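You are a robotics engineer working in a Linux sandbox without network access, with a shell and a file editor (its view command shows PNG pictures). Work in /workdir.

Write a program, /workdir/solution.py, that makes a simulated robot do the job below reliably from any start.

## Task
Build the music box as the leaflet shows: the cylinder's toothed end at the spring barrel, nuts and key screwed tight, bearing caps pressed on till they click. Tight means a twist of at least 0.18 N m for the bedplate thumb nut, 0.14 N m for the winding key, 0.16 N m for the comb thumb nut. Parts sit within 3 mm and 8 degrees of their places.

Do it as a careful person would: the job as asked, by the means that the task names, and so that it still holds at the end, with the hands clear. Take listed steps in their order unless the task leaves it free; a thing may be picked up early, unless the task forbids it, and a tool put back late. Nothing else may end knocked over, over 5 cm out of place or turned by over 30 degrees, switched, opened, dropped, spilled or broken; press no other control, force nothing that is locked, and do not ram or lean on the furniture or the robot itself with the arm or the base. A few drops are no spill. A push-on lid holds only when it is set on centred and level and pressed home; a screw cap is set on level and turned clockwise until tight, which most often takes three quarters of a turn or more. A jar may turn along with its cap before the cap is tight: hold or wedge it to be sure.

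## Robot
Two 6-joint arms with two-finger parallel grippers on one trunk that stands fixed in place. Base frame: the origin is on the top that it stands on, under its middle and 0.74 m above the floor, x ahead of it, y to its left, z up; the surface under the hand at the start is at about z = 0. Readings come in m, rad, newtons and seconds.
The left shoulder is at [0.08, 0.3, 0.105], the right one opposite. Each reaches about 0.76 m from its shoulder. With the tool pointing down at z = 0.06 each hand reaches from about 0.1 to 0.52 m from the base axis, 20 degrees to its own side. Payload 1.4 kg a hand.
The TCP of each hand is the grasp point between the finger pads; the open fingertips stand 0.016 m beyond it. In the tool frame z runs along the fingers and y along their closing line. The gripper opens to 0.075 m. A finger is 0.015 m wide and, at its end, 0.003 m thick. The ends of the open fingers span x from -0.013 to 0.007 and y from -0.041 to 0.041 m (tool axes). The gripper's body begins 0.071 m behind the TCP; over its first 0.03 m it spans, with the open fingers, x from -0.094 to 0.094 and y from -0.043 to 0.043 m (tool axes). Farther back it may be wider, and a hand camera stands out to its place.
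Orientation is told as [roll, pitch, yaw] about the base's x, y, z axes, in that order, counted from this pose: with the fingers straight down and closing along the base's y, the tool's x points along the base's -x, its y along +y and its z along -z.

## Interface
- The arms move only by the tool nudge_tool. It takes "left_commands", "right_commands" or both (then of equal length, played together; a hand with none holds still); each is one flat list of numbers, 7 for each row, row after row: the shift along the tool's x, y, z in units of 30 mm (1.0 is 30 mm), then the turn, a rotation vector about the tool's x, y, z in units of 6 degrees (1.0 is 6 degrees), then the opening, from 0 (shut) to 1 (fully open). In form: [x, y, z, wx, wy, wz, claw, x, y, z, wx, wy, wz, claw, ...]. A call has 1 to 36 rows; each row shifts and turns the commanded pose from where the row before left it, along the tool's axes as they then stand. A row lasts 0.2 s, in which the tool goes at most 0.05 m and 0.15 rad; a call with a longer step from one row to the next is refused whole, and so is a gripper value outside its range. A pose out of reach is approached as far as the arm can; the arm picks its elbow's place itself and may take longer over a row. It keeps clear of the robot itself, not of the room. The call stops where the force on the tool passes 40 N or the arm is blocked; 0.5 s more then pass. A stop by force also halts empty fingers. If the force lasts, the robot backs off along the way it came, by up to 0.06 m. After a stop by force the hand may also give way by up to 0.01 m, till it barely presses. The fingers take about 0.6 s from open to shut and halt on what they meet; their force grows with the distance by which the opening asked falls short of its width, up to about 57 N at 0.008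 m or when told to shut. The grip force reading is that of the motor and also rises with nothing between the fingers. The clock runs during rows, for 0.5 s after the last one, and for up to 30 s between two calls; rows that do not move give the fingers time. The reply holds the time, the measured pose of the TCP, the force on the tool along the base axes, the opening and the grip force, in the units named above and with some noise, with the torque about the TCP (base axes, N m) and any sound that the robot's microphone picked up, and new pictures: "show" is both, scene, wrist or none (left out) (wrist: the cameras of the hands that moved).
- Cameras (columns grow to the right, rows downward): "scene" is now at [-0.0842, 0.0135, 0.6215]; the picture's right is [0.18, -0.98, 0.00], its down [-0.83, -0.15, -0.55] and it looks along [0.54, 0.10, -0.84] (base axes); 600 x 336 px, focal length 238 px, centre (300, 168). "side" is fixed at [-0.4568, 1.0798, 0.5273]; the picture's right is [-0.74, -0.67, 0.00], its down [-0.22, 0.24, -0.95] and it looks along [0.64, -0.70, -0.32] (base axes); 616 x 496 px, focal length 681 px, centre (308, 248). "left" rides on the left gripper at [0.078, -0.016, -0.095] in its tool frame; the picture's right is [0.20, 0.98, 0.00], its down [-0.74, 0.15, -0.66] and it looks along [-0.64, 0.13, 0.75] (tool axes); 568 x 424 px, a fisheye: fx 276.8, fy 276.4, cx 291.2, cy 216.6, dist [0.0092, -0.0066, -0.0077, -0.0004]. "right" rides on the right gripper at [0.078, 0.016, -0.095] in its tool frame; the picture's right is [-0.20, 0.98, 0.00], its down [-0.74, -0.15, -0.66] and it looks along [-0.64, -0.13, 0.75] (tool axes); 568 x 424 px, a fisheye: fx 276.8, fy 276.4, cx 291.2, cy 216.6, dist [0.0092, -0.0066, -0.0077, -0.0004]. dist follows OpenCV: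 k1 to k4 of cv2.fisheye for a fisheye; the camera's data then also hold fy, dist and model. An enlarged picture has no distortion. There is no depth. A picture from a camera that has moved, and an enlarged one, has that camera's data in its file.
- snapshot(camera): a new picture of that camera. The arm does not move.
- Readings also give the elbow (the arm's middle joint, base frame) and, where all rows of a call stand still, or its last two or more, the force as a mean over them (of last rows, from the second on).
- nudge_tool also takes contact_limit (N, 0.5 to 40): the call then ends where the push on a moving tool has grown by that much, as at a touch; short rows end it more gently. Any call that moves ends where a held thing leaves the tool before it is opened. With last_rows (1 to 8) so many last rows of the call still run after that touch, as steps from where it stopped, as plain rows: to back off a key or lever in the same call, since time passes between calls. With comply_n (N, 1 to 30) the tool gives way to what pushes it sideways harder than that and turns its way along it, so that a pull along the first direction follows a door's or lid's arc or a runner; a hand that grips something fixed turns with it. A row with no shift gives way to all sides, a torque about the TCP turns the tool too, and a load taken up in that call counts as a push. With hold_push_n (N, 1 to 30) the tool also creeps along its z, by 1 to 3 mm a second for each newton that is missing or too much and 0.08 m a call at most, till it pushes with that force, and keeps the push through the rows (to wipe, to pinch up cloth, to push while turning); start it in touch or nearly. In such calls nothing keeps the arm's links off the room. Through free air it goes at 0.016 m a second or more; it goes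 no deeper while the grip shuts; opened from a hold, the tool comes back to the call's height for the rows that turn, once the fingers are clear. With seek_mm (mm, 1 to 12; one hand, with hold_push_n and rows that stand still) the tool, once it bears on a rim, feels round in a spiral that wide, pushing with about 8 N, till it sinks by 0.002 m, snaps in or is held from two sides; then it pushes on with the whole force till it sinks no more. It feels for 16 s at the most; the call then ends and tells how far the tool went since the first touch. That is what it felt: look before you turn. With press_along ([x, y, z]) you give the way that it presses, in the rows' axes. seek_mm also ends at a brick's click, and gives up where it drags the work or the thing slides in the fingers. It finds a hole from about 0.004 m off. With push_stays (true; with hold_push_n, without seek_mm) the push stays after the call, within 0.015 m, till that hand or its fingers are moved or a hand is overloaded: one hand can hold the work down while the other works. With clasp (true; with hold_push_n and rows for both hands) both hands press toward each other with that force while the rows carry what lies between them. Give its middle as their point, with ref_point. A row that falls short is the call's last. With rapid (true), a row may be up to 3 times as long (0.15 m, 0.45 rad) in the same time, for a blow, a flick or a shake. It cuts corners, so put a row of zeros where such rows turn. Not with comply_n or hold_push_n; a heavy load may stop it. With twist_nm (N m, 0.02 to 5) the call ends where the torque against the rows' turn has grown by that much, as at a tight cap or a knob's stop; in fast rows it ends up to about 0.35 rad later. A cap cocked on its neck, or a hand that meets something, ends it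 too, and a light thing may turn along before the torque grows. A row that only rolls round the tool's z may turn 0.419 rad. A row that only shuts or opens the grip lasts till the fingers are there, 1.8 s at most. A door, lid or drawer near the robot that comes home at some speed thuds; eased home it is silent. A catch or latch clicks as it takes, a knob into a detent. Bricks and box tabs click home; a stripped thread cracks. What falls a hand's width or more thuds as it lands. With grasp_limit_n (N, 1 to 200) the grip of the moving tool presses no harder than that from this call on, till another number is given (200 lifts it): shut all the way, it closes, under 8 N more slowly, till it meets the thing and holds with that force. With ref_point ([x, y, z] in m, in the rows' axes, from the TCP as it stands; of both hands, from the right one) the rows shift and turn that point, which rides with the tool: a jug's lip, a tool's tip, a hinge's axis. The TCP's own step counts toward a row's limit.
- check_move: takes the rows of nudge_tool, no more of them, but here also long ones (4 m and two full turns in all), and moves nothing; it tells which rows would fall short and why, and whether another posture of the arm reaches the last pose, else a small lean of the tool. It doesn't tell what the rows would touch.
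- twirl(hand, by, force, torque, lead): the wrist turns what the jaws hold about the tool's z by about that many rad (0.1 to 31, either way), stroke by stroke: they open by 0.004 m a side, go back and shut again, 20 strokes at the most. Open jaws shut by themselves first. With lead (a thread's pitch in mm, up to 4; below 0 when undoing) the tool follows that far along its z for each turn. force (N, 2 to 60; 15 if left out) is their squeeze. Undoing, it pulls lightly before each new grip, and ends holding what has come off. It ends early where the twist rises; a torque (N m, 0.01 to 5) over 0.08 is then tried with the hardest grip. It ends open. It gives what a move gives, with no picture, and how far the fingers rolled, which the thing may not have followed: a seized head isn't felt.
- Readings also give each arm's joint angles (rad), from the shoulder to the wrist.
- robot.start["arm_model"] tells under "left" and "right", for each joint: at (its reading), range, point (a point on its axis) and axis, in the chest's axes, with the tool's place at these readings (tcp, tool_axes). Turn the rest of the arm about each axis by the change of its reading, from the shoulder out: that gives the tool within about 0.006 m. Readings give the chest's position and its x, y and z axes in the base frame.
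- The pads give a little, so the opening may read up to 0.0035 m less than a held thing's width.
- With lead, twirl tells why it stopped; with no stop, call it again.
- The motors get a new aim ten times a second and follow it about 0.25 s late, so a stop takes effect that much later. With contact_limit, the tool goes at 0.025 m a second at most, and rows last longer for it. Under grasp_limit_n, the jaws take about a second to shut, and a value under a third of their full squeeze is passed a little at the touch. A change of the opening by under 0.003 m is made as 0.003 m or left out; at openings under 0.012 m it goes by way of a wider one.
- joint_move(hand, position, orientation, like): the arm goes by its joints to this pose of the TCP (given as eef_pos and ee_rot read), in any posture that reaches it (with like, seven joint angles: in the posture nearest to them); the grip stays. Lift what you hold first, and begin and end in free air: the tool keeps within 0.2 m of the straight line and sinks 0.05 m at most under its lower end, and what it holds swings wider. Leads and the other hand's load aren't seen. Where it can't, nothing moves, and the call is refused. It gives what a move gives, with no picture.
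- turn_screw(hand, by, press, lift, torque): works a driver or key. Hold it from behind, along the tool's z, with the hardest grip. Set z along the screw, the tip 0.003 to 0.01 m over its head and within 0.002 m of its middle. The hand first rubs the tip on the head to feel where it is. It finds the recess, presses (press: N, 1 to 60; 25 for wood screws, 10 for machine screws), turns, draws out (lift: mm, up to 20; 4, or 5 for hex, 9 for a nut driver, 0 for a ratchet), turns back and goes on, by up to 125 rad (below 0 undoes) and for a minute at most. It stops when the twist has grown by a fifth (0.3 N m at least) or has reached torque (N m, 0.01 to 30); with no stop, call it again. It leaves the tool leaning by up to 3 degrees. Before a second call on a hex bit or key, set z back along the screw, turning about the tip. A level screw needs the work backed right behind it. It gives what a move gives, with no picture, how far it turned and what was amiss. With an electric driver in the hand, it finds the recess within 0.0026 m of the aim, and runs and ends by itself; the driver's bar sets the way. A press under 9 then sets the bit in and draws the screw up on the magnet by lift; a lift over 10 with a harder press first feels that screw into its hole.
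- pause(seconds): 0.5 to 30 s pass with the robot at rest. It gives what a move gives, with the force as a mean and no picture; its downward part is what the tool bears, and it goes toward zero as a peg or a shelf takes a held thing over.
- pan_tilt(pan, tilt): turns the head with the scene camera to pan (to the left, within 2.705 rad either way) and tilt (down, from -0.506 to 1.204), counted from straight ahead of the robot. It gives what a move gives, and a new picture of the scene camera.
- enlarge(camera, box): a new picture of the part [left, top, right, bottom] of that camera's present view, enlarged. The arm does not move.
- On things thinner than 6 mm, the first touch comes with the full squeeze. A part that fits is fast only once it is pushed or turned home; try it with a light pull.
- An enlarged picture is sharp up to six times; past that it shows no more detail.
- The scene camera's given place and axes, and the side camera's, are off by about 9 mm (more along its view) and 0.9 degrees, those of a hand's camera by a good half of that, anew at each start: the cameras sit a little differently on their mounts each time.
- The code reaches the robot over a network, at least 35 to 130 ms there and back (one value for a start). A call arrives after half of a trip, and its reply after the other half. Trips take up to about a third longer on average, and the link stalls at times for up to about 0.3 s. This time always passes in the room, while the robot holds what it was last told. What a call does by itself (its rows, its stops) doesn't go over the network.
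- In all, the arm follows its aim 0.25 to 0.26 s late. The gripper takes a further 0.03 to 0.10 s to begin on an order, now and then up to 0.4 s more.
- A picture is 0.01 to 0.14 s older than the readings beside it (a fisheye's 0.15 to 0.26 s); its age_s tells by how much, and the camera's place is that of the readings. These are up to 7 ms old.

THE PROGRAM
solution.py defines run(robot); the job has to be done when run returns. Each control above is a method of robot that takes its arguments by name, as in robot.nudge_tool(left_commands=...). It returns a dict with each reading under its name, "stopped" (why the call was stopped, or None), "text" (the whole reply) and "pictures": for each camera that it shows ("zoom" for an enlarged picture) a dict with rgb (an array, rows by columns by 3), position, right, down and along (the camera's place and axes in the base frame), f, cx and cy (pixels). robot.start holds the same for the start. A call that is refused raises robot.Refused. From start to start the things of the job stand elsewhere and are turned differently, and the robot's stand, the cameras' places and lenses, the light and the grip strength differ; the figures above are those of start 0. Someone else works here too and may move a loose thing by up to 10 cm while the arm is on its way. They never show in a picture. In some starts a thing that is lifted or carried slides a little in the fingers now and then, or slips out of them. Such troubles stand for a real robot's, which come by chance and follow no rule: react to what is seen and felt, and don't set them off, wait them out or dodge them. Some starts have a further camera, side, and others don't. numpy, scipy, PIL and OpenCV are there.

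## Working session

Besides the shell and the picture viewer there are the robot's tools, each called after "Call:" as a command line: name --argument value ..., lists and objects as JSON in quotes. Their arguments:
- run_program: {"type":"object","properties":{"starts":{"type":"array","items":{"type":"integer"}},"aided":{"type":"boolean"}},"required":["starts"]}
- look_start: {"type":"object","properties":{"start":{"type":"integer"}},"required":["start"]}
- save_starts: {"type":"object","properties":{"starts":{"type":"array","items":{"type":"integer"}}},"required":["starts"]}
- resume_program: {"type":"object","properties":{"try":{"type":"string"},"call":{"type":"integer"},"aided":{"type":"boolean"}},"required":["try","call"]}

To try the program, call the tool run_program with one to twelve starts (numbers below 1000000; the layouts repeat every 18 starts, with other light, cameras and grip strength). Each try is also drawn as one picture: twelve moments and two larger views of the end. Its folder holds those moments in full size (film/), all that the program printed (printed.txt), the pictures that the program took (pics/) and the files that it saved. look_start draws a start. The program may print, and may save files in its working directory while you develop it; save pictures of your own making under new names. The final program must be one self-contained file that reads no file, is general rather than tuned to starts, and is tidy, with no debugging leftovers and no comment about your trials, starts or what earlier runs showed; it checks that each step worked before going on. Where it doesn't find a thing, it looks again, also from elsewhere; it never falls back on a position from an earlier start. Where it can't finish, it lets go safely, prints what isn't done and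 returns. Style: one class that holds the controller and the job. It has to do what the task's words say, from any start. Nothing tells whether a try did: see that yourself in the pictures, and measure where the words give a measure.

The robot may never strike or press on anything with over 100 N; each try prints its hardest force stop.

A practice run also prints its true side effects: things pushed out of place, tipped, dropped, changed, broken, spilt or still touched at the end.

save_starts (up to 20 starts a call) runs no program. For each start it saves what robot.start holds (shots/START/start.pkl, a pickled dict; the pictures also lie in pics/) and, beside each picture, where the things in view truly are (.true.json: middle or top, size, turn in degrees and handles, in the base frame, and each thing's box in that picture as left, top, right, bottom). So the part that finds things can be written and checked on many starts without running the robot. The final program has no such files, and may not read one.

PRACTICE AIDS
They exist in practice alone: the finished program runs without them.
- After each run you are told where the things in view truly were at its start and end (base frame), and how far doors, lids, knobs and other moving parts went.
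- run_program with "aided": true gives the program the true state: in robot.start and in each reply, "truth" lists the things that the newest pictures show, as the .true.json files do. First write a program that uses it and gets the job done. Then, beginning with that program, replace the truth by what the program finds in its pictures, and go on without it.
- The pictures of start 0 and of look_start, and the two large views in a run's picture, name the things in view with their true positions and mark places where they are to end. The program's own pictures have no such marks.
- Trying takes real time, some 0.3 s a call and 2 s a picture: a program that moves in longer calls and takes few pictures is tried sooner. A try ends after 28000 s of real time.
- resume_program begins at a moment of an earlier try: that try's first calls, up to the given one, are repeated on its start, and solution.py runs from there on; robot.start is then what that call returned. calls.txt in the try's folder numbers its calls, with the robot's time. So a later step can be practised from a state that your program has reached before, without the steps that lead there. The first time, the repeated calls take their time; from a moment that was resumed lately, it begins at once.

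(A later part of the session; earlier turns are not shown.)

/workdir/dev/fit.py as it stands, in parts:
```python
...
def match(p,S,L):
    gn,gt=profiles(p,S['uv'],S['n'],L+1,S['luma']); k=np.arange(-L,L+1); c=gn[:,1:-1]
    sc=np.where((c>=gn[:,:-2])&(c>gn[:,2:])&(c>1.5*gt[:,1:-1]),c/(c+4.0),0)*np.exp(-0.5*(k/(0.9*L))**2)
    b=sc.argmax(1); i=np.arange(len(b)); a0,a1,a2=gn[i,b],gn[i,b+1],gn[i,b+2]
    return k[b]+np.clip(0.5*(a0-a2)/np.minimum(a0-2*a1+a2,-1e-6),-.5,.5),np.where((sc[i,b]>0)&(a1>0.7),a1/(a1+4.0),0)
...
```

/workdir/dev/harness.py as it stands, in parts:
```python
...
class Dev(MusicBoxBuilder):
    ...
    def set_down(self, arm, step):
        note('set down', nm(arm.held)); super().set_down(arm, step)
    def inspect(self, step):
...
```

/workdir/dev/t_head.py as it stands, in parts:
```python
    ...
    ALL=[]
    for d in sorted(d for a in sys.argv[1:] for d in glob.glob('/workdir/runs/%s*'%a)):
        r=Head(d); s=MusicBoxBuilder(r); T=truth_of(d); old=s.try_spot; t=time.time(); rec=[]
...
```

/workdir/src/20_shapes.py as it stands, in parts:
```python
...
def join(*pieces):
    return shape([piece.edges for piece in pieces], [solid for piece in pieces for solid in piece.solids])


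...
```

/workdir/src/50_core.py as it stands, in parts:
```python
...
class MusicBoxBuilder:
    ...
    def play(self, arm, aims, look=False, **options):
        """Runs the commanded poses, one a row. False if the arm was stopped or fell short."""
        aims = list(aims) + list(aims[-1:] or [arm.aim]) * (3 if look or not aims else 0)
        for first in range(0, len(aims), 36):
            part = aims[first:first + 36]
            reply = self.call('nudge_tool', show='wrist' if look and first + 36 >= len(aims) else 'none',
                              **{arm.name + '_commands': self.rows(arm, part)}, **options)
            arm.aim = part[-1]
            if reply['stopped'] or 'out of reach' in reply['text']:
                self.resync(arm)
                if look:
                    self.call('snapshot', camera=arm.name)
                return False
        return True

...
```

View /workdir/runs/041_start211/film.png

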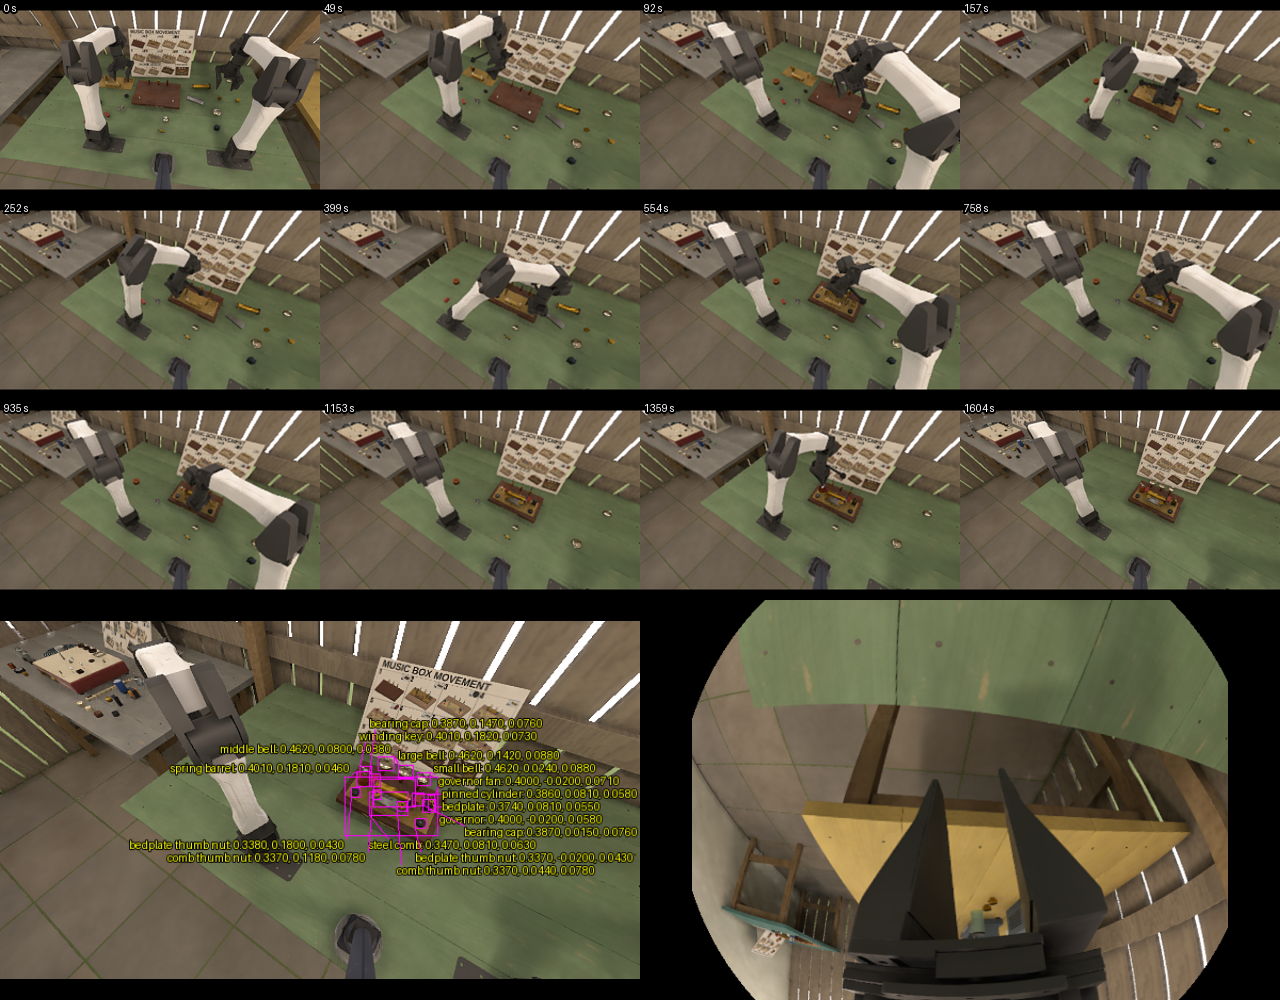

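```bash
cd /workdir && S=420 C=4 python3 dev/show.py 041_start200 797 812 814 816 945 951 953 955 && cp dev/m1.png dev/m2.png && S=420 C=4 python3 dev/show.py 041_start207 884 886 892 896 900 901 902 903; sed -n '/def key_shape/,/^def /p' src/35_models.py; cat src/30_vision.py | sed -n 1,148p
```

```text
def key_shape(hub=7.08, neck=13.8, crown=24.0, hole=3.3, root=5.3, span=21.0, thick=2.2, under=12.0, top=27.9, edge=1.7,
              bevel=0.5, cone=1.55, waist=15.3):
    wing = box((root, -thick, under), (span, thick, top), (10, 0, 10), edge)
    edges = lathe((hole, neck), (hole, bevel, 1, 1), (hole + bevel, 0, 1, 0.3), (hub - bevel, 0, 1, 0.5), (hub, bevel, 1, 0.5),
                  (hub, neck - bevel, 0.5, 0.5), (hub - cone, neck, 0, 0), (hub, waist, 0.5, 0.5),
                  (hub, crown - cone, 1, 1), (hub - cone, crown, 1, 1), (0, crown))
    return join(edges, rod(hub, bevel, crown - cone, 10), wing, placed(wing, at(yaw=np.pi)))


def bell_shape(radius, lip=2.0, knob=7.0, top=26.0, hole=2.78, root=16.0):
# ---------------------------------------------------------------------------------------------------- pictures


def camera_pose(picture):
    U, _, V = np.linalg.svd(np.c_[picture['right'], picture['down'], picture['along']])
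    return pose(U @ V, picture['position'])


def make_view(picture):
    lab = cv2.cvtColor(np.asarray(picture['rgb'], np.float32) / 255, cv2.COLOR_RGB2Lab)
    return Record(rgb=picture['rgb'], lab=cv2.GaussianBlur(lab * np.float32([1, 1.5, 1]), (0, 0), 0.8),
                  focus=np.array([picture['f'], picture.get('fy', picture['f'])]),
                  centre=np.array([picture['cx'], picture['cy']]), size=np.array(lab.shape[1::-1]),
                  bend=picture['dist'] if picture.get('model') == 'fisheye' else None, slopes={},
                  tones=None, likeness={})


def fisheye_gain(view, angle):
    return np.polyval([*view.bend[::-1], 1.0], angle * angle)


def project(view, points):
    """Pixels of points that are given in the camera's frame."""
    if view.bend is None:
        return view.centre + view.focus * points[..., :2] / np.maximum(points[..., 2:], 1e-6)
    radius = np.linalg.norm(points[..., :2], axis=-1, keepdims=True) + 1e-12
    angle = np.arctan2(radius, points[..., 2:])
    return view.centre + view.focus * points[..., :2] * angle * fisheye_gain(view, angle) / radius


def rays(view, pixels):
    flat = (pixels - view.centre) / view.focus
    radius = np.linalg.norm(flat, axis=-1, keepdims=True) + 1e-12
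    angle = np.arctan(radius) if view.bend is None else radius
    for _ in range(0 if view.bend is None else 6):
        angle = radius / fisheye_gain(view, angle)
    return np.concatenate([flat / radius * np.sin(angle), np.cos(angle)], -1)


def in_picture(view, points, border=5):
    pixels = project(view, points)
    inside = (pixels > border).all(-1) & (pixels < view.size - border).all(-1) & (points[..., 2] > 0.02)
    return inside if view.bend is None else inside & (np.linalg.norm(pixels - view.centre, axis=-1) < 275 - border)


def visible_edges(piece, M, view, cover=()):
    """The samples that show of a shape at M; M and the covering solids are given in the camera's frame."""
    eye = inv(M)[:3, 3]
    points, along, normal, weight = outline_of(piece, eye)
    keep = np.flatnonzero((weight > 0) & in_picture(view, apply(M, points)))
    keep = keep[~hidden(piece.solids, points[keep], eye, -0.0003)]
    keep = keep[~hidden(cover, apply(M, points[keep]), np.zeros(3), 0.001)]
    seen = apply(M, points[keep])
    pixels = project(view, seen)
    rate = np.stack([(project(view, seen + M[:3, k] * 1e-5) - pixels) * 1e5 for k in range(3)], -1)
    across = unit(np.einsum('nij,nj->ni', rate, along[keep]))[:, ::-1] * [-1, 1]
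    gain = np.einsum('ni,nij->nj', across, rate)
    sign = np.where((gain * normal[keep]).sum(1) < 0, -1, 1)[:, None]
    return Record(index=keep, points=points[keep], pixels=pixels, across=across * sign, gain=gain * sign,
                  weight=weight[keep], luma=piece.edges[keep, 15])


def pick_colours(image, pixels):
    flat = (pixels.reshape(len(pixels), -1, 2) - 0.5).clip(-1e4, 1e4).astype(np.float32)
    values = cv2.remap(image, flat, None, cv2.INTER_LINEAR, borderMode=cv2.BORDER_REPLICATE)
    return values.reshape(pixels.shape[:-1] + image.shape[2:])


def match_edges(view, edges, reach, likely=0.0, leeway=1e3):
    """How far across each sample the picture has an edge, within reach pixels, and how clear that edge is.
    Edges count for less the more they lie beyond leeway from the likely offset."""
    steps = np.arange(-reach - 2, reach + 3)
    along = edges.across[:, ::-1] * [1, -1]
    strips = pick_colours(view.lab, edges.pixels[:, None, None] + edges.across[:, None, None] * steps[:, None]
                          + along[:, None, None] * np.array([-1.5, 0, 1.5])[:, None, None])
    strips[..., 0] *= edges.luma[:, None, None]
    mean = strips.mean(1)
    slope = np.linalg.norm(mean[:, 2:] - mean[:, :-2], axis=-1) / 2
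    grain = np.linalg.norm(strips[:, 2, 2:-2] - strips[:, 0, 2:-2], axis=-1) / 3
    middle = slope[:, 1:-1]
    peaks = (middle >= slope[:, :-2]) & (middle > slope[:, 2:]) & (middle > 1.5 * grain) & (middle > 0.7)
    clear = peaks * middle / (middle + 4) * np.exp(-0.5 * ((steps[2:-2, None] - likely) / leeway).T ** 4)
    best, row = (clear * np.exp(-0.5 * (steps[2:-2] / (0.9 * reach)) ** 2)).argmax(1), np.arange(len(clear))
    before, peak, after = slope[row, best], slope[row, best + 1], slope[row, best + 2]
    fine = np.clip(0.5 * (before - after) / np.minimum(before - 2 * peak + after, -1e-6), -0.5, 0.5)
    return steps[2:-2][best] + fine, clear[row, best]


def pixel_doubt(edges, doubt):
    """How each sample moves across the picture for a twist of the shape, and how far it may be off."""
    J = np.c_[edges.gain, np.cross(edges.points, edges.gain)]
    return J, np.sqrt(np.einsum('ni,ij,nj->n', J, doubt, J))


def fit_pose(piece, views, expected, doubt, cover=(), start=None, reaches=(10, 6, 4, 3, 2, 2)):
    """Fits a shape's pose in the camera's frame to its edges in the views, of which the last is the finest;
    doubt is the covariance of expected."""
    M, prior = expected if start is None else start, np.linalg.inv(doubt)
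    for widest in reaches:
        found, away, step = [], gap(expected, M), np.zeros(6)
        for view in views:
            edges, reach = visible_edges(piece, M, view, cover), widest if view is views[-1] else 2
            if len(edges.weight):
                J, sigma = pixel_doubt(edges, doubt)
                found.append(np.c_[J, *match_edges(view, edges, reach, -J @ away, 3 * sigma + 1), edges.weight, reach + 0 * sigma])
        if not found:
            return Record(pose=M, share=0.0, count=0.0, surprise=0.0)
        J, (offset, clear, weight, reach) = np.vstack(found)[:, :6], np.vstack(found)[:, 6:].T
        for scale in (1.0, 0.6, 0.4, 0.3):
            trust = weight * clear / (1 + ((offset - J @ step) / np.maximum(scale * reach, 0.6)) ** 2) ** 2
            trust /= np.maximum(1.0, reach / 3) ** 2
            information = J.T @ (J * trust[:, None])
            step = np.linalg.solve(information + prior, J.T @ (trust * offset) - prior @ away)
        M, left = nudged(M, step), offset - J @ step
    share = (weight * (clear > 0.15) * (np.abs(left) < 1.2)).sum() / weight.sum()
    return Record(pose=M, share=share, count=weight.sum(), surprise=np.sqrt((away + step) @ prior @ (away + step)),
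                  information=information, pull=J.T @ (trust * left))


def edge_strengths(view, blur):
    """For eight directions, how much of an edge each pixel is."""
    if blur not in view.slopes:
        soft = cv2.GaussianBlur(view.lab, (0, 0), blur)
        dx, dy = (cv2.Sobel(soft, -1, *order, scale=blur / 8) for order in ((1, 0), (0, 1)))
        xx, xy, yy = (dx * dx).sum(-1), (dx * dy).sum(-1), (dy * dy).sum(-1)
        slopes = np.array([np.sqrt(np.abs(c * c * xx + 2 * c * s * xy + s * s * yy), dtype=np.float32)
                           for c, s, _ in map(heading, np.arange(8) * np.pi / 8)])
        slopes = np.maximum(slopes - np.roll(slopes, 4, 0), 0)
        view.slopes[blur] = slopes / (slopes + 4)
    return view.slopes[blur]


def slide_search(piece, M, view, reach, cover=(), blur=2.0):
    """Slides the outline over the picture by up to reach pixels; gives the best score and the pose that goes with it."""
    edges = visible_edges(piece, M, view, cover)
    if len(edges.weight) < 4:
        return 0.0, M
    steps = np.arange(-int(reach / blur), int(reach / blur) + 1) * blur
    way = np.round(np.arctan2(edges.across[:, 1], edges.across[:, 0]) * 8 / np.pi).astype(int) % 8
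    u, v = ((edges.pixels[:, k, None] + steps).astype(int).clip(0, view.size[k] - 1) for k in (0, 1))
    score = np.einsum('n,nij->ij', edges.weight / edges.weight.sum(),
                      edge_strengths(view, blur)[way[:, None, None], v[:, :, None], u[:, None, :]])
    row, column = np.unravel_index(score.argmax(), score.shape)
    middle = apply(M, edges.points.mean(0))
    aim = rays(view, project(view, middle) + [steps[column], steps[row]])
    return score[row, column], pose(turn(np.cross(unit(middle), aim))) @ M
```

View /workdir/dev/m2.png

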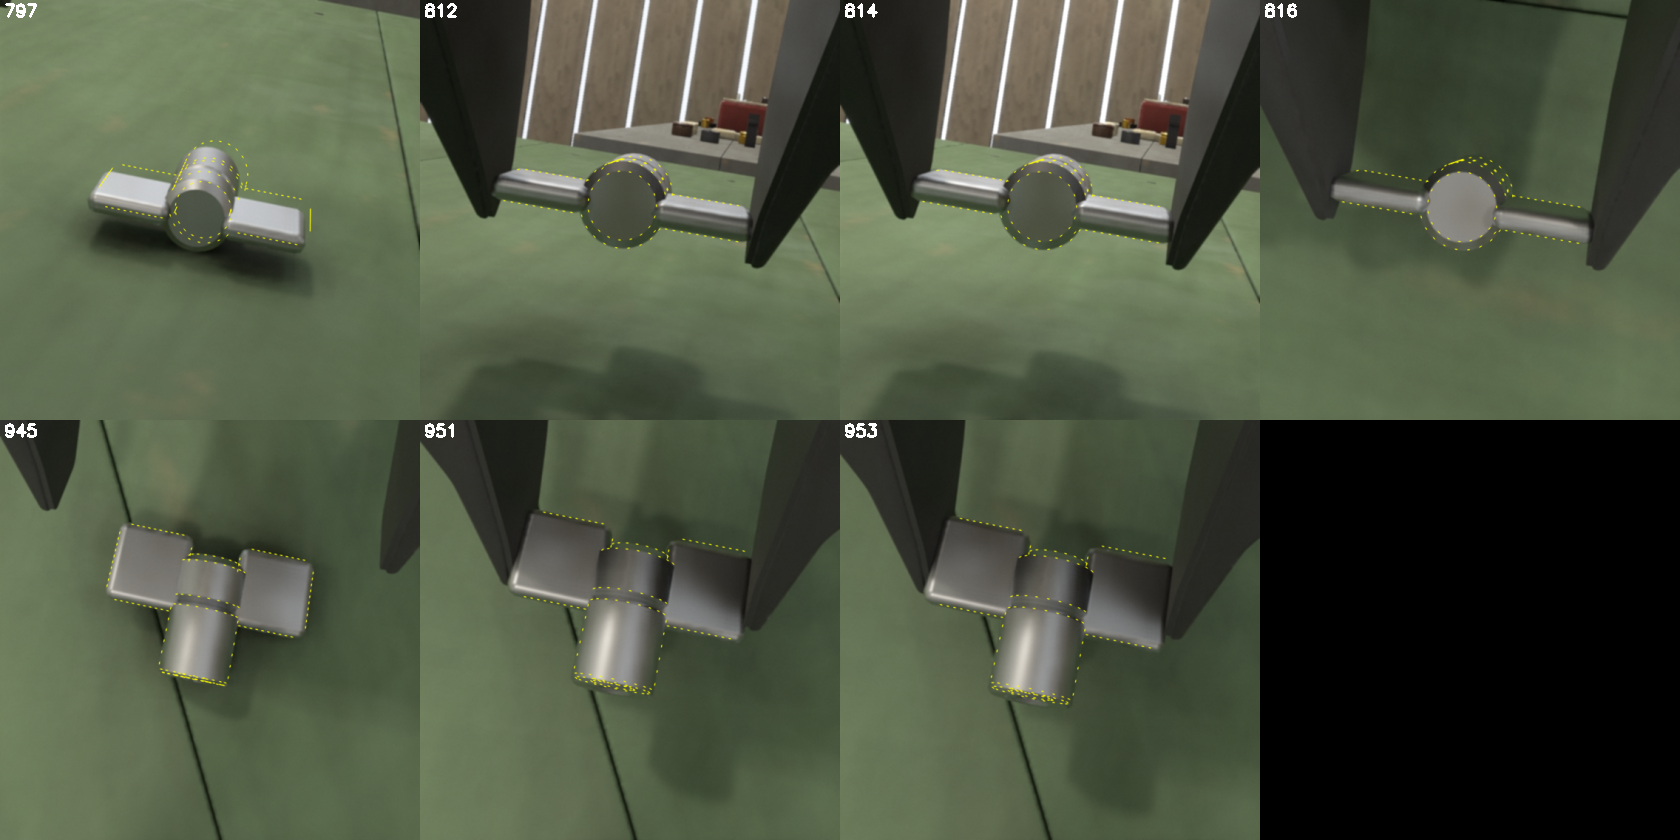

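View /workdir/dev/m1.png

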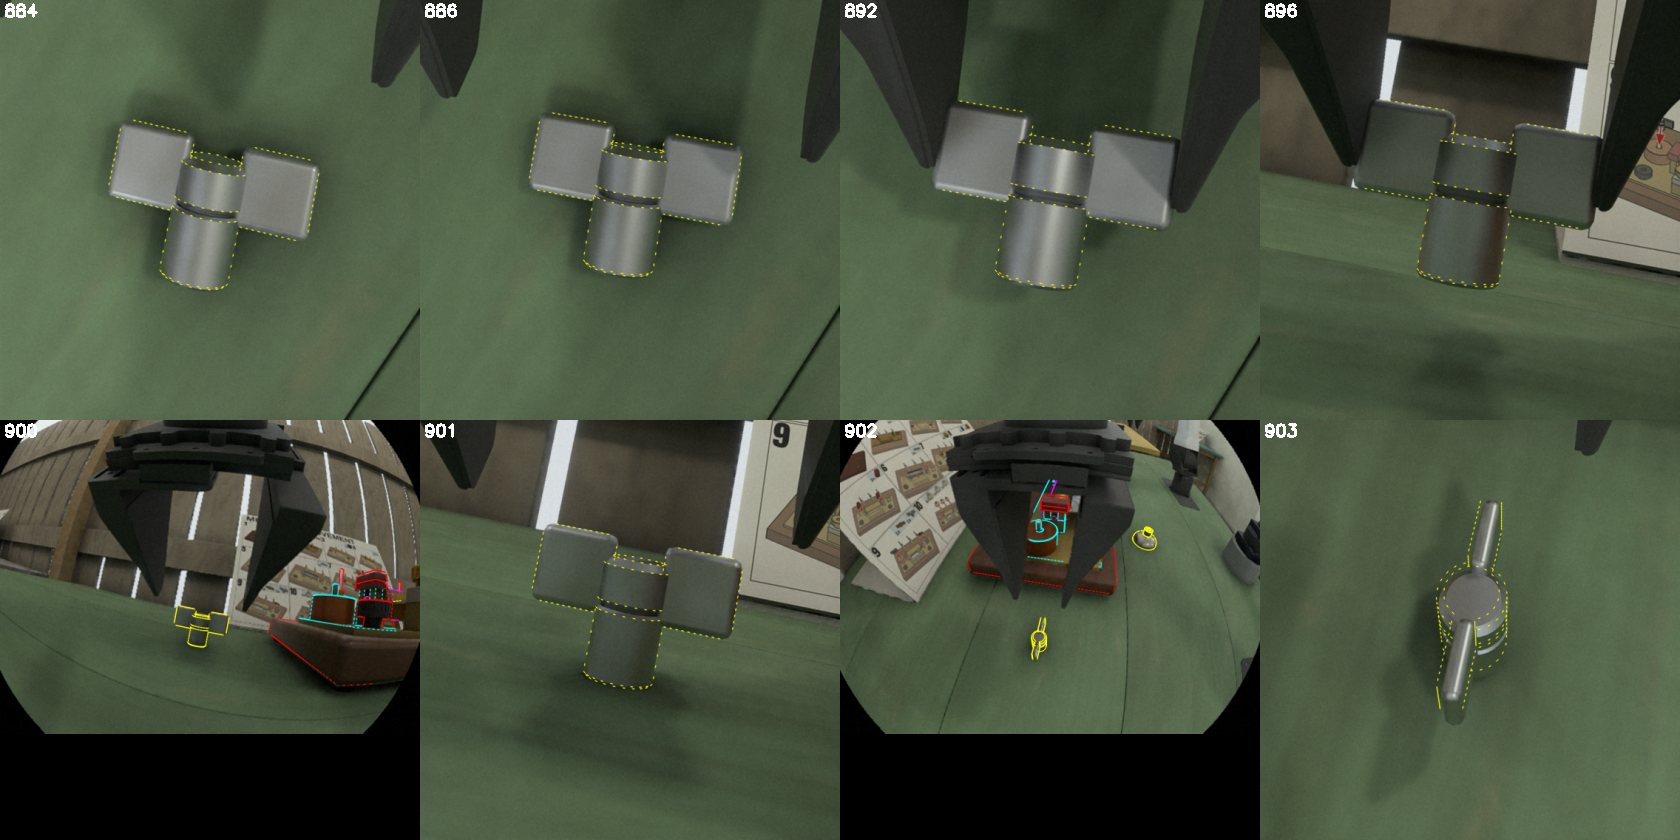

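```bash
cd /workdir && cat > dev/brief.py <<'E'
"""brief.py RUNPREFIX : one line per run with the notable events"""
import sys,glob,re
for r in sorted(glob.glob('/workdir/runs/%s*'%sys.argv[1])):
    try: L=open(r+'/trace.txt').read().split('\n')
    except OSError: continue
    out=[]; t0=0; ev=[]; name='survey'
    for l in L:
        m=re.match(r'\[(\d+)\] CHECKPOINT (?:before )?(.*) clock ([\d.]+)',l)
        if m:
            t=float(m[3])
            if ev or t-t0>200: out.append('%s %.0fs: %s'%(name,t-t0,' '.join(ev[:12])+(' ..%d'%len(ev) if len(ev)>12 else '')))
            name,t0,ev='%s@%s'%(m[2],m[1]),t,[]; continue
        n=re.match(r'\[(\d+)\]',l); n=n[1] if n else ''
        for pat,w in (('MISS (\w)\w+ ([\w ]+)#\d+ share ([\d.]+)',r'miss:\2:\3'),('\] FAILED.*\(\'(\w+)\', \d+\)\]',r'FAIL:\1'),('lower False','catch'),('sits (False|None)',r'sits\1'),('line_up False','nolineup'),
                      ('INSPECT (\w+)',r'insp\1'),('SCREW False','SCREWFALSE'),('heard: (?!snap)(.*)',r'HEARD:\1'),('left the tool','LEFT'),('TEXT stopped(?!.*(twist|torque|left the tool))','STOP'),('out of reach','reach'),('GONE \w+ ([\w ]+)',r'gone:\1'),('CRASH','CRASH'),('set down','relay')):
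            m=re.search(pat,l)
            if m and not (name=='survey' and w[:4] in ('miss','gone')): ev.append(m.expand(w).replace(' ','_')+'@'+n)
    print(r.split('/')[-1],'%.0fs'%t0,name if not name.startswith('end') else ''); [print('   ',o) for o in out]
E
python3 -W ignore dev/brief.py 041
```

```text
041_start200 1613s 
    10 barrel@690 74s: LEFT@703 FAIL:insert@705 miss:fan:0.57@722 miss:large_bell:0.36@723
    12 key@795 463s: miss:key:0.52@797 FAIL:take@801 relay@814 miss:key:0.33@816 miss:key:0.44@816 miss:key:0.48@816 HEARD:thud@840 relay@953 LEFT@954 FAIL:set_down@956 relay@1098 relay@1117 ..14
041_start207 1635s 
    0 bedplate@75 56s: miss:bedplate:0.43@89
    3 cylinder@293 233s: FAIL:take@303 FAIL:take@320 FAIL:take@335 FAIL:take@353 FAIL:take@368 FAIL:take@385 FAIL:take@401 FAIL:take@417 miss:cylinder:0.08@431
    4 cap@456 98s: catch@479 catch@515
    6 comb@569 56s: reach@609
    12 key@880 247s: relay@894 miss:key:0.44@903 FAIL:take@910 miss:large_bell:0.18@960 gone:small_bell@960 miss:key:0.29@1005 FAIL:take@1015 gone:small_bell@1017 miss:large_bell:0.21@1072
041_start211 1604s 
    0 bedplate@173 65s: catch@196
    3 cylinder@392 87s: miss:cylinder:0.50@406 catch@427 miss:cylinder:0.18@430
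    12 key@822 242s: relay@835 miss:key:0.61@842 relay@862 miss:key:0.42@870 catch@902 catch@921
    13 large bell@990 42s: miss:bedplate:1.00@1020
```

```bash
cd /workdir && awk '/before 3 cyl/{f=1} /before 5 cap/{f=0} f' runs/041_start207/trace.txt | grep -v "see . ba" | cut -c1-150 | (head -24; echo ...; tail -92); sed -n '/before 10 barrel/,/before 11/p' runs/041_start200/trace.txt | grep -v "see . b[ae][sd]" | cut -c1-150 | head -24
```

```text
[293] CHECKPOINT before 3 cylinder clock 471.7 real 617
[293] ADVANCE cylinder clock 472
[293] plan cylinder#2 [ 61. -34.   2.] 8.3s right lean 30 -> [ 0.33 -0.34  0.02]; right lean 10 -> [ 0.37 -0.02  0.06];
[295]   see r cylinder#2 0.68 n196 s1.6 [-0.5  0.2  2.9 -0.3 -9.6 14.3]
[303] FAILED [('take', 1956), ('take', 1482)]
[303] took False 0.0464 [7.3 0.3 2.2]
[303] ADVANCE cylinder clock 484
[310]   see s cylinder#2 0.75 n65 s0.9 [ 1.  -0.5 -0.8 -7.5 23.1 -0. ]
[310] FOUND scene cylinder#2 0.59 [ 60.97 -33.68]
[310] plan cylinder#2 [ 61. -34.   2.] 8.9s right lean 30 -> [ 0.21 -0.13  0.02]; right lean 10 -> [ 0.37 -0.02  0.06];
[312]   see r cylinder#2 0.61 n198 s2.1 [-0.5 -3.9  1.7 -0.5 -7.9  8.9]
[320] FAILED [('take', 1956), ('take', 1482)]
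[320] took False 0.0464 [-5.2 -1.5 -0.6]
[320] ADVANCE cylinder clock 509
[327]   see s cylinder#2 0.76 n65 s0.9 [ 0.7 -0.4 -0.6 -7.5 25.  -0. ]
[327] FOUND scene cylinder#2 0.60 [ 61.   -33.77]
[327] plan cylinder#2 [ 61. -34.   2.] 8.8s right lean 40 -> [ 0.21 -0.1   0.02]; right lean 10 -> [ 0.37 -0.02  0.06];
[329]   see r cylinder#2 0.63 n195 s0.9 [ 0.  -1.3  0.4 -0.  -3.4 13.3]
[335] FAILED [('take', 1956), ('take', 1482)]
[335] took False 0.0464 [-8.7  1.6 -2.1]
[335] ADVANCE cylinder clock 533
[341]   see s cylinder#2 0.74 n66 s0.8 [ 0.6 -0.3 -0.5 -5.8 19.9 -0. ]
[341] FOUND scene cylinder#2 0.57 [ 61.02 -33.79]
[341] plan cylinder#2 [ 61. -34.   2.] 8.8s right lean 30 -> [ 0.21 -0.13  0.02]; right lean 10 -> [ 0.37 -0.02  0.06];
...
   see r cylinder#2 0.86 n104 s1.8 [ -0.1  -0.3  -0.1 -90.7   0.4   3.4]
[436]   settle 5 calls 1.9 [ 0.9 -0.6 -1. ]
[438]   see r bedplate#1 0.81 n169 s1.2 [-0.1  0.1 -0.1  3.3  0.6  0.2]
[438]   see r cylinder#2 0.86 n100 s1.6 [-0.   0.1  0.1 -8.2  0.1 -0.4]
[441]   settle 3 calls 0.8 [0.3 0.  0.8]
[443]   see r bedplate#1 0.81 n164 s0.9 [-0.   0.2 -0.1  2.2  0.7 -0.1]
[443]   see r cylinder#2 0.87 n98 s0.9 [-0.  -0.   0.1 -4.2  0.  -0.1]
[448]   settle 5 calls 1.2 [ 0.5 -0.3  0.4]
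[448] line_up True
[450]   bear 3: 8.0 [1.5 0.4 0.6]
[452]   bear 3: 0.4 [1.9 0.1 5.3]
[452] lower True [  1.   -0.3  23.4  -6.5 -23.2  -9.8] -> [-0.4  1.7  0.4  8.   3.8  0.3] [1.9 0.1 5.3]
[453]   bear 0: 0.6 [1.  0.7 2.1]
[456]   see r bedplate#1 0.83 n285 s1.3 [ 0.2  0.4 -0.2  1.5  0.1 -1. ]
[456]   see r cylinder#2 0.83 n119 s0.5 [ 0.3  0.3  0.  -3.6  0.  -3.8]
[456] sits True [-0.29  0.26  0.01] [ -2. 259.]
[456] DONE 3 cylinder
[456] CHECKPOINT before 4 cap clock 704.9 real 978
[456] ADVANCE cap clock 705
[456] plan cap#12 [20. 18.  1.] 0.0s left lean 10 -> [0.37 0.04 0.07];
[460]   see l cap#12 0.94 n148 s1.7 [ 1.2  1.2  1.5  1.7 -3.5 19.4]
[462]   see l cap#12 0.97 n148 s1.6 [ 0.5  0.7  1.3  0.4 -3.6 -1.1]
[462]   settle 0 calls 0.9 [ 2.7 -1.3  3.7]
[463]   settle 0 calls 0.9 [-1.  -0.6  1.5]
[467]   see l cap#12 0.94 n80 s0.9 [ 0.3  0.9  0.9  9.7 -5.2 -2.3]
[467] took True 0.0342 [ 1.3  0.6 -3.7]
[469]   see l bedplate#1 0.89 n295 s1.6 [-0.3  0.5 -0.1  0.4 -0.5 -2.1]
[469]   see l cap#12 0.96 n82 s0.2 [ 0.  -0.  -0.1 -0.   1.1 -0.3]
[474]   settle 5 calls 1.1 [ 0.2 -0.6 -0.7]
[476]   see l bedplate#1 0.87 n274 s0.8 [-0.1  0.  -0.2  0.1  0.6 -0.5]
[476]   see l cap#12 0.98 n82 s0.2 [-0.   0.1  0.  -0.8  2.4 -0.9]
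[476]   settle 0 calls 1.0 [ 0.7 -0.8 -0.3]
[476] line_up True
[478]   bear 3: 8.0 [-5.2  1.9  4.5]
[479]   bear 6: 7.4 [-3.8  2.9  7.9]
[479] lower False [ 0.9 -0.5  9.6 16.8 -6.2 10.1] -> [ 0.7 -0.2  7.4 18.4 -1.9 11.8] [-3.8  2.9  7.9]
[480]   bear 0: 7.9 [-5.4  3.2  1.2]
[482]   see l bedplate#1 0.90 n268 s0.9 [-0.2  0.3 -0.1  0.3 -0.3 -0.9]
[482]   see l cap#12 0.98 n82 s0.2 [ 0.   0.   0.1 -1.8  0.5 -0.6]
[486]   settle 4 calls 0.8 [ 0.5  0.  -0.6]
[488]   see l bedplate#1 0.92 n267 s0.7 [-0.1  0.1 -0.1  0.3  0.8 -1. ]
[488]   see l cap#12 0.98 n82 s0.2 [-0.   0.1  0.1  0.8  1.4 -0. ]
[488]   settle 0 calls 0.8 [ 0.5  0.2 -0.6]
[488] line_up True
[490]   bear 3: 6.5 [-4.2  0.3  6.6]
[491]   bear 6: 5.8 [-4.5  2.   7.9]
[491] lower True [ 0.3  0.2  9.3  4.8 10.9 -5.2] -> [-3.5  3.2  5.8 16.9 28.3 -7. ] [-4.5  2.   7.9]
[492]   bear 6: 5.8 [-5.3  3.5  8.1]
[493]   bear 10: 5.0 [-5.5  2.4 11.4]
[494]   bear 14: 4.5 [-4.2  1.8 16.9]
[495]   bear 18: 3.7 [-3.2  1.1 18.7]
[496]   bear 22: 2.1 [-1.7  0.6 23.4]
[497]   bear 26: -2.2 [-1.5  0.7 24.8]
[498]   bear 30: -3.3 [-2.3  0.7 29.3]
[499]   bear 35: -4.3 [-2.9  0.9 32.6]
[500]   bear 0: 4.9 [-3.6  2.8  2.6]
[502]   see l bedplate#1 0.88 n267 s0.8 [-0.1  0.3 -0.   0.5 -0.5 -1.6]
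[502]   see l cap#12 0.98 n80 s1.7 [ 0.1  0.1  0.4  2.9 -7.1 -7.6]
[507]   settle 5 calls 1.1 [ 0.4 -0.7 -0.3]
[509]   see l bedplate#1 0.90 n280 s1.6 [-0.2  0.4 -0.2  0.3  0.3 -2. ]
[509]   see l cap#12 0.99 n80 s1.2 [ 0.   0.1  0.3  4.  -5.2 -5.8]
[510]   settle 1 calls 0.9 [ 0.8 -0.5  0. ]
[512]   see l bedplate#1 0.89 n278 s0.7 [-0.1  0.2 -0.1 -0.4  0.4 -0.9]
[512]   see l cap#12 0.99 n80 s1.2 [ 0.   0.1  0.3  2.2 -4.2 -5.8]
[512]   settle 0 calls 0.9 [ 0.7 -0.6  0.1]
[512] line_up True
[514]   bear 3: 8.1 [-5.   5.   2.6]
[515]   bear 6: 7.5 [-4.9  4.5  6. ]
[515] lower False [ 0.8 -1.9  9.9  2.6 13.4 15.6] -> [ 0.9 -1.7  7.5  9.4 16.8 24.1] [-4.9  4.5  6. ]
[516]   bear 0: 8.2 [-3.4  4.3  1.2]
[518]   see l bedplate#1 0.88 n261 s0.3 [ 0.   0.1  0.  -0.3  0.1 -0.1]
[518]   see l cap#12 0.97 n80 s1.0 [ 0.   0.   0.2  2.3 -4.4 -3.7]
[520]   settle 2 calls 0.9 [-0.1 -0.2 -1.3]
[522]   see l bedplate#1 0.91 n270 s0.5 [-0.  -0.  -0.  -0.3  1.3 -0.4]
[522]   see l cap#12 0.98 n80 s0.9 [ 0.  -0.   0.1  3.2 -3.3 -4.9]
[522]   settle 0 calls 1.0 [-0.1 -0.6 -1.5]
[522] line_up True
[523] lower True [ -0.    0.4   8.3  -6.1 -13.5 -21.7] -> [ -0.6   0.8   2.7   2.   -2.9 -21.9] [-1.6  1.1  0.6]
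[524]   bear 6: 0.5 [-0.7  0.6  6.6]
[525]   bear 10: 0.2 [ 0.7  0.6 11.6]
[526]   bear 14: -1.1 [-1.6  1.8 13.4]
[527] TEXT heard: snap
[527]   bear 18: -2.6 [ 0.9  0.7 17.6]
[528]   bear 0: -0.7 [-0.5  1.   2.4]
[531]   see l bedplate#1 0.90 n279 s0.6 [-0.  -0.1 -0.2 -0.4  0.7 -0.2]
[531]   see l cap#12 0.94 n148 s1.9 [ -0.1   0.7  -2.5   4.5  -3.6 -18.7]
[531] sits True [-0.78 -0.13  1.67] [ 4. -3.]
[531] DONE 4 cap
[690] CHECKPOINT before 10 barrel clock 1027.2 real 1530
[690] ADVANCE barrel clock 1027
[690] plan barrel#5 [36. 70.  1.] 0.1s left lean 10 -> [0.41 0.38 0.03];
[693]   see l barrel#5 0.77 n207 s2.4 [ 1.1 -5.2 -0.   0.1  0.1 -3.5]
[695]   see l barrel#5 0.79 n207 s1.8 [-1.6  1.4  0.   2.  -4.4  2.3]
[696]   settle 1 calls 0.9 [-0.3  2.8  2.4]
[698]   settle 1 calls 0.5 [ 0.5  0.1 -0.9]
[702]   see l barrel#5 0.82 n137 s0.6 [ -0.2   0.    0.5  -0.4 -10.8   0.1]
[702] took True 0.0422 [ 0.3  0.6 -4.7]
[703] TEXT stopped in row 5 (left hand): the held thing left the tool; the commanded pose is now the measured one
[705] TRAVEL FAILED left [40.43 38.53 10.16]
[705] FAILED [('advance', 1832), ('insert', 1633)]
[705] ADVANCE barrel clock 1053
[722]   MISS scene fan#6 share 0.57 n 106
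[723]   MISS scene large bell#14 share 0.36 n 90
[724]   see s middle bell#15 0.74 n173 s1.1 [-4.2 -4.1 -0.4  0.  -0.7  3.6]
[739]   see l barrel#5 0.94 n94 s0.9 [  1.7   1.3  -1.7  -0.  -10.1  -0. ]
[739] FOUND left barrel#5 0.84 [35.78 69.7 ]
[739] plan barrel#5 [36. 70.  1.] 0.1s left lean 10 -> [0.4  0.38 0.03];
[741]   see l barrel#5 0.81 n207 s0.4 [-0.4 -0.2 -0.4  2.   0.5  0. ]
[743]   see l barrel#5 0.79 n206 s0.6 [-0.3  0.1  0.2  1.9 -4.7  0.2]
[743]   settle 0 calls 0.3 [ 0.3 -0.9  1.7]
[744]   settle 0 calls 1.0 [-0.7  1.   2. ]
[748]   see l barrel#5 0.81 n140 s0.5 [-0.2 -0.1  0.3 -2.3 -6.1 -0.1]
```

```bash
cd /workdir && S=400 C=4 python3 dev/show.py 041_start207 295 312 431 476 488 502 522 531; sed -n '/def cap_shape/,/^def /p;/def cylinder_shape/,/^def /p;/def bedplate_shape/,/^def /p' src/35_models.py
```

```text
def bedplate_shape(wide=53.0, top=5.0, hole_y=-37.0, hole_r=3.7, block_x=50.0, block_near=-48.1, block_far=-26.0,
                   block_top=27.9, stud_x=37.0, stud_r=2.5, stud_top=51.9, arbor_x=-101.0, arbor_y=27.0, arbor_r=3.5,
                   thread_r=3.0, arbor_top=42.0, post_x=66.0, post_y=13.0, post_thick=4.9, post_wide=14.0, post_top=45.0,
                   slot=4.8, floor=25.2, pocket_x=101.0, pocket_y=27.0, pocket_out=14.5, pocket_in=11.7, pocket_top=13.0):
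    faint = dict(rounding=0.6, outline=0.5, crease=0.2, foot=0.3)
    post = join(box((-post_thick, -post_wide, top), (post_thick, post_wide, floor), (2, 5, 5), **faint),
                *[box((-post_thick, y0, floor), (post_thick, y1, post_top), (3, 3, 5), **faint)
                  for y0, y1 in ((-post_wide, -slot), (slot, post_wide))])
    wall = box((pocket_in, -pocket_out, top), (pocket_out, pocket_out, pocket_top), (0, 7, 0), 0.3, 0.5, 0.2, 0.3)
    return join(box((-126, -wide, 0), (126, wide, top), (60, 26, 0), crease=1, foot=0),
                box((-block_x, block_near, top), (block_x, block_far, block_top), (20, 6, 5), **faint),
                *[placed(rim(hole_r, top, 14, hole=True), at(100 * side, hole_y)) for side in (-1, 1)],
                *[stud(stud_x * side, hole_y, stud_r, block_top, stud_top) for side in (-1, 1)],
                *[placed(post, at(post_x * side, post_y)) for side in (-1, 1)],
                placed(rod(arbor_r, top, 29, 5, 0.5), at(arbor_x, arbor_y)), stud(arbor_x, arbor_y, thread_r, 29, arbor_top, 5),
                *[placed(wall, at(pocket_x, pocket_y, 0, k * np.pi / 2)) for k in range(4)])


def nut_shape(radius=11.53, neck=7.0, hole=2.75, under=7.0, top=18.0, bevel=0.6, mouth=0.6, rib=0.35, foot=0.5):
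def cylinder_shape(drum=15.0, gear_r=19.5, gear_in=-50.0, gear_out=-56.0, disc_r=18.5, disc_in=50.0, disc_out=56.0,
                   collar_r=7.0, collar=59.5, axle_r=4.0, end=70.4):
    wheels = [join(rod(r, z0, z1, 1, 0.5), rim(r, z1, 24, 0.4, weight, weight), rim(r, z0, 24, 0.4, weight, weight, -1))
              for r, z0, z1, weight in ((gear_r, gear_out, gear_in, 0.4), (disc_r, disc_in, disc_out, 1.0))]
    axle = join(rod(collar_r, disc_out, collar, 2), rim(collar_r, collar, 12, 0.3, crease=0.3), rod(axle_r, collar, end, 4),
                rim(axle_r, end, 12, 0.5, crease=0))
    return placed(join(rod(drum, gear_in, disc_in, 30, 0.6), *wheels, axle, placed(axle, pose(DOWN))), pose(turn(Y * np.pi / 2)))


def cap_shape(thick=8.3, long=17.25, top=14.85, waist=6.0, edge=2.0, skirt_thick=8.65, skirt_long=17.35, hem=1.6):
def cap_shape(thick=8.3, long=17.25, top=14.85, waist=6.0, edge=2.0, skirt_thick=8.65, skirt_long=17.35, hem=1.6):
    return join(box((-thick, -long, waist), (thick, long, top), (8, 14, 4), edge, foot=0.5),
                box((-skirt_thick, -skirt_long, 0), (skirt_thick, skirt_long, waist), (8, 14, 5), hem))


def comb_shape(long=50.0, near=-11.0, far=11.0, top=12.0, hole_x=37.0, hole=3.1, teeth_x=48.5, tips=33.0, teeth_top=2.0):
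```

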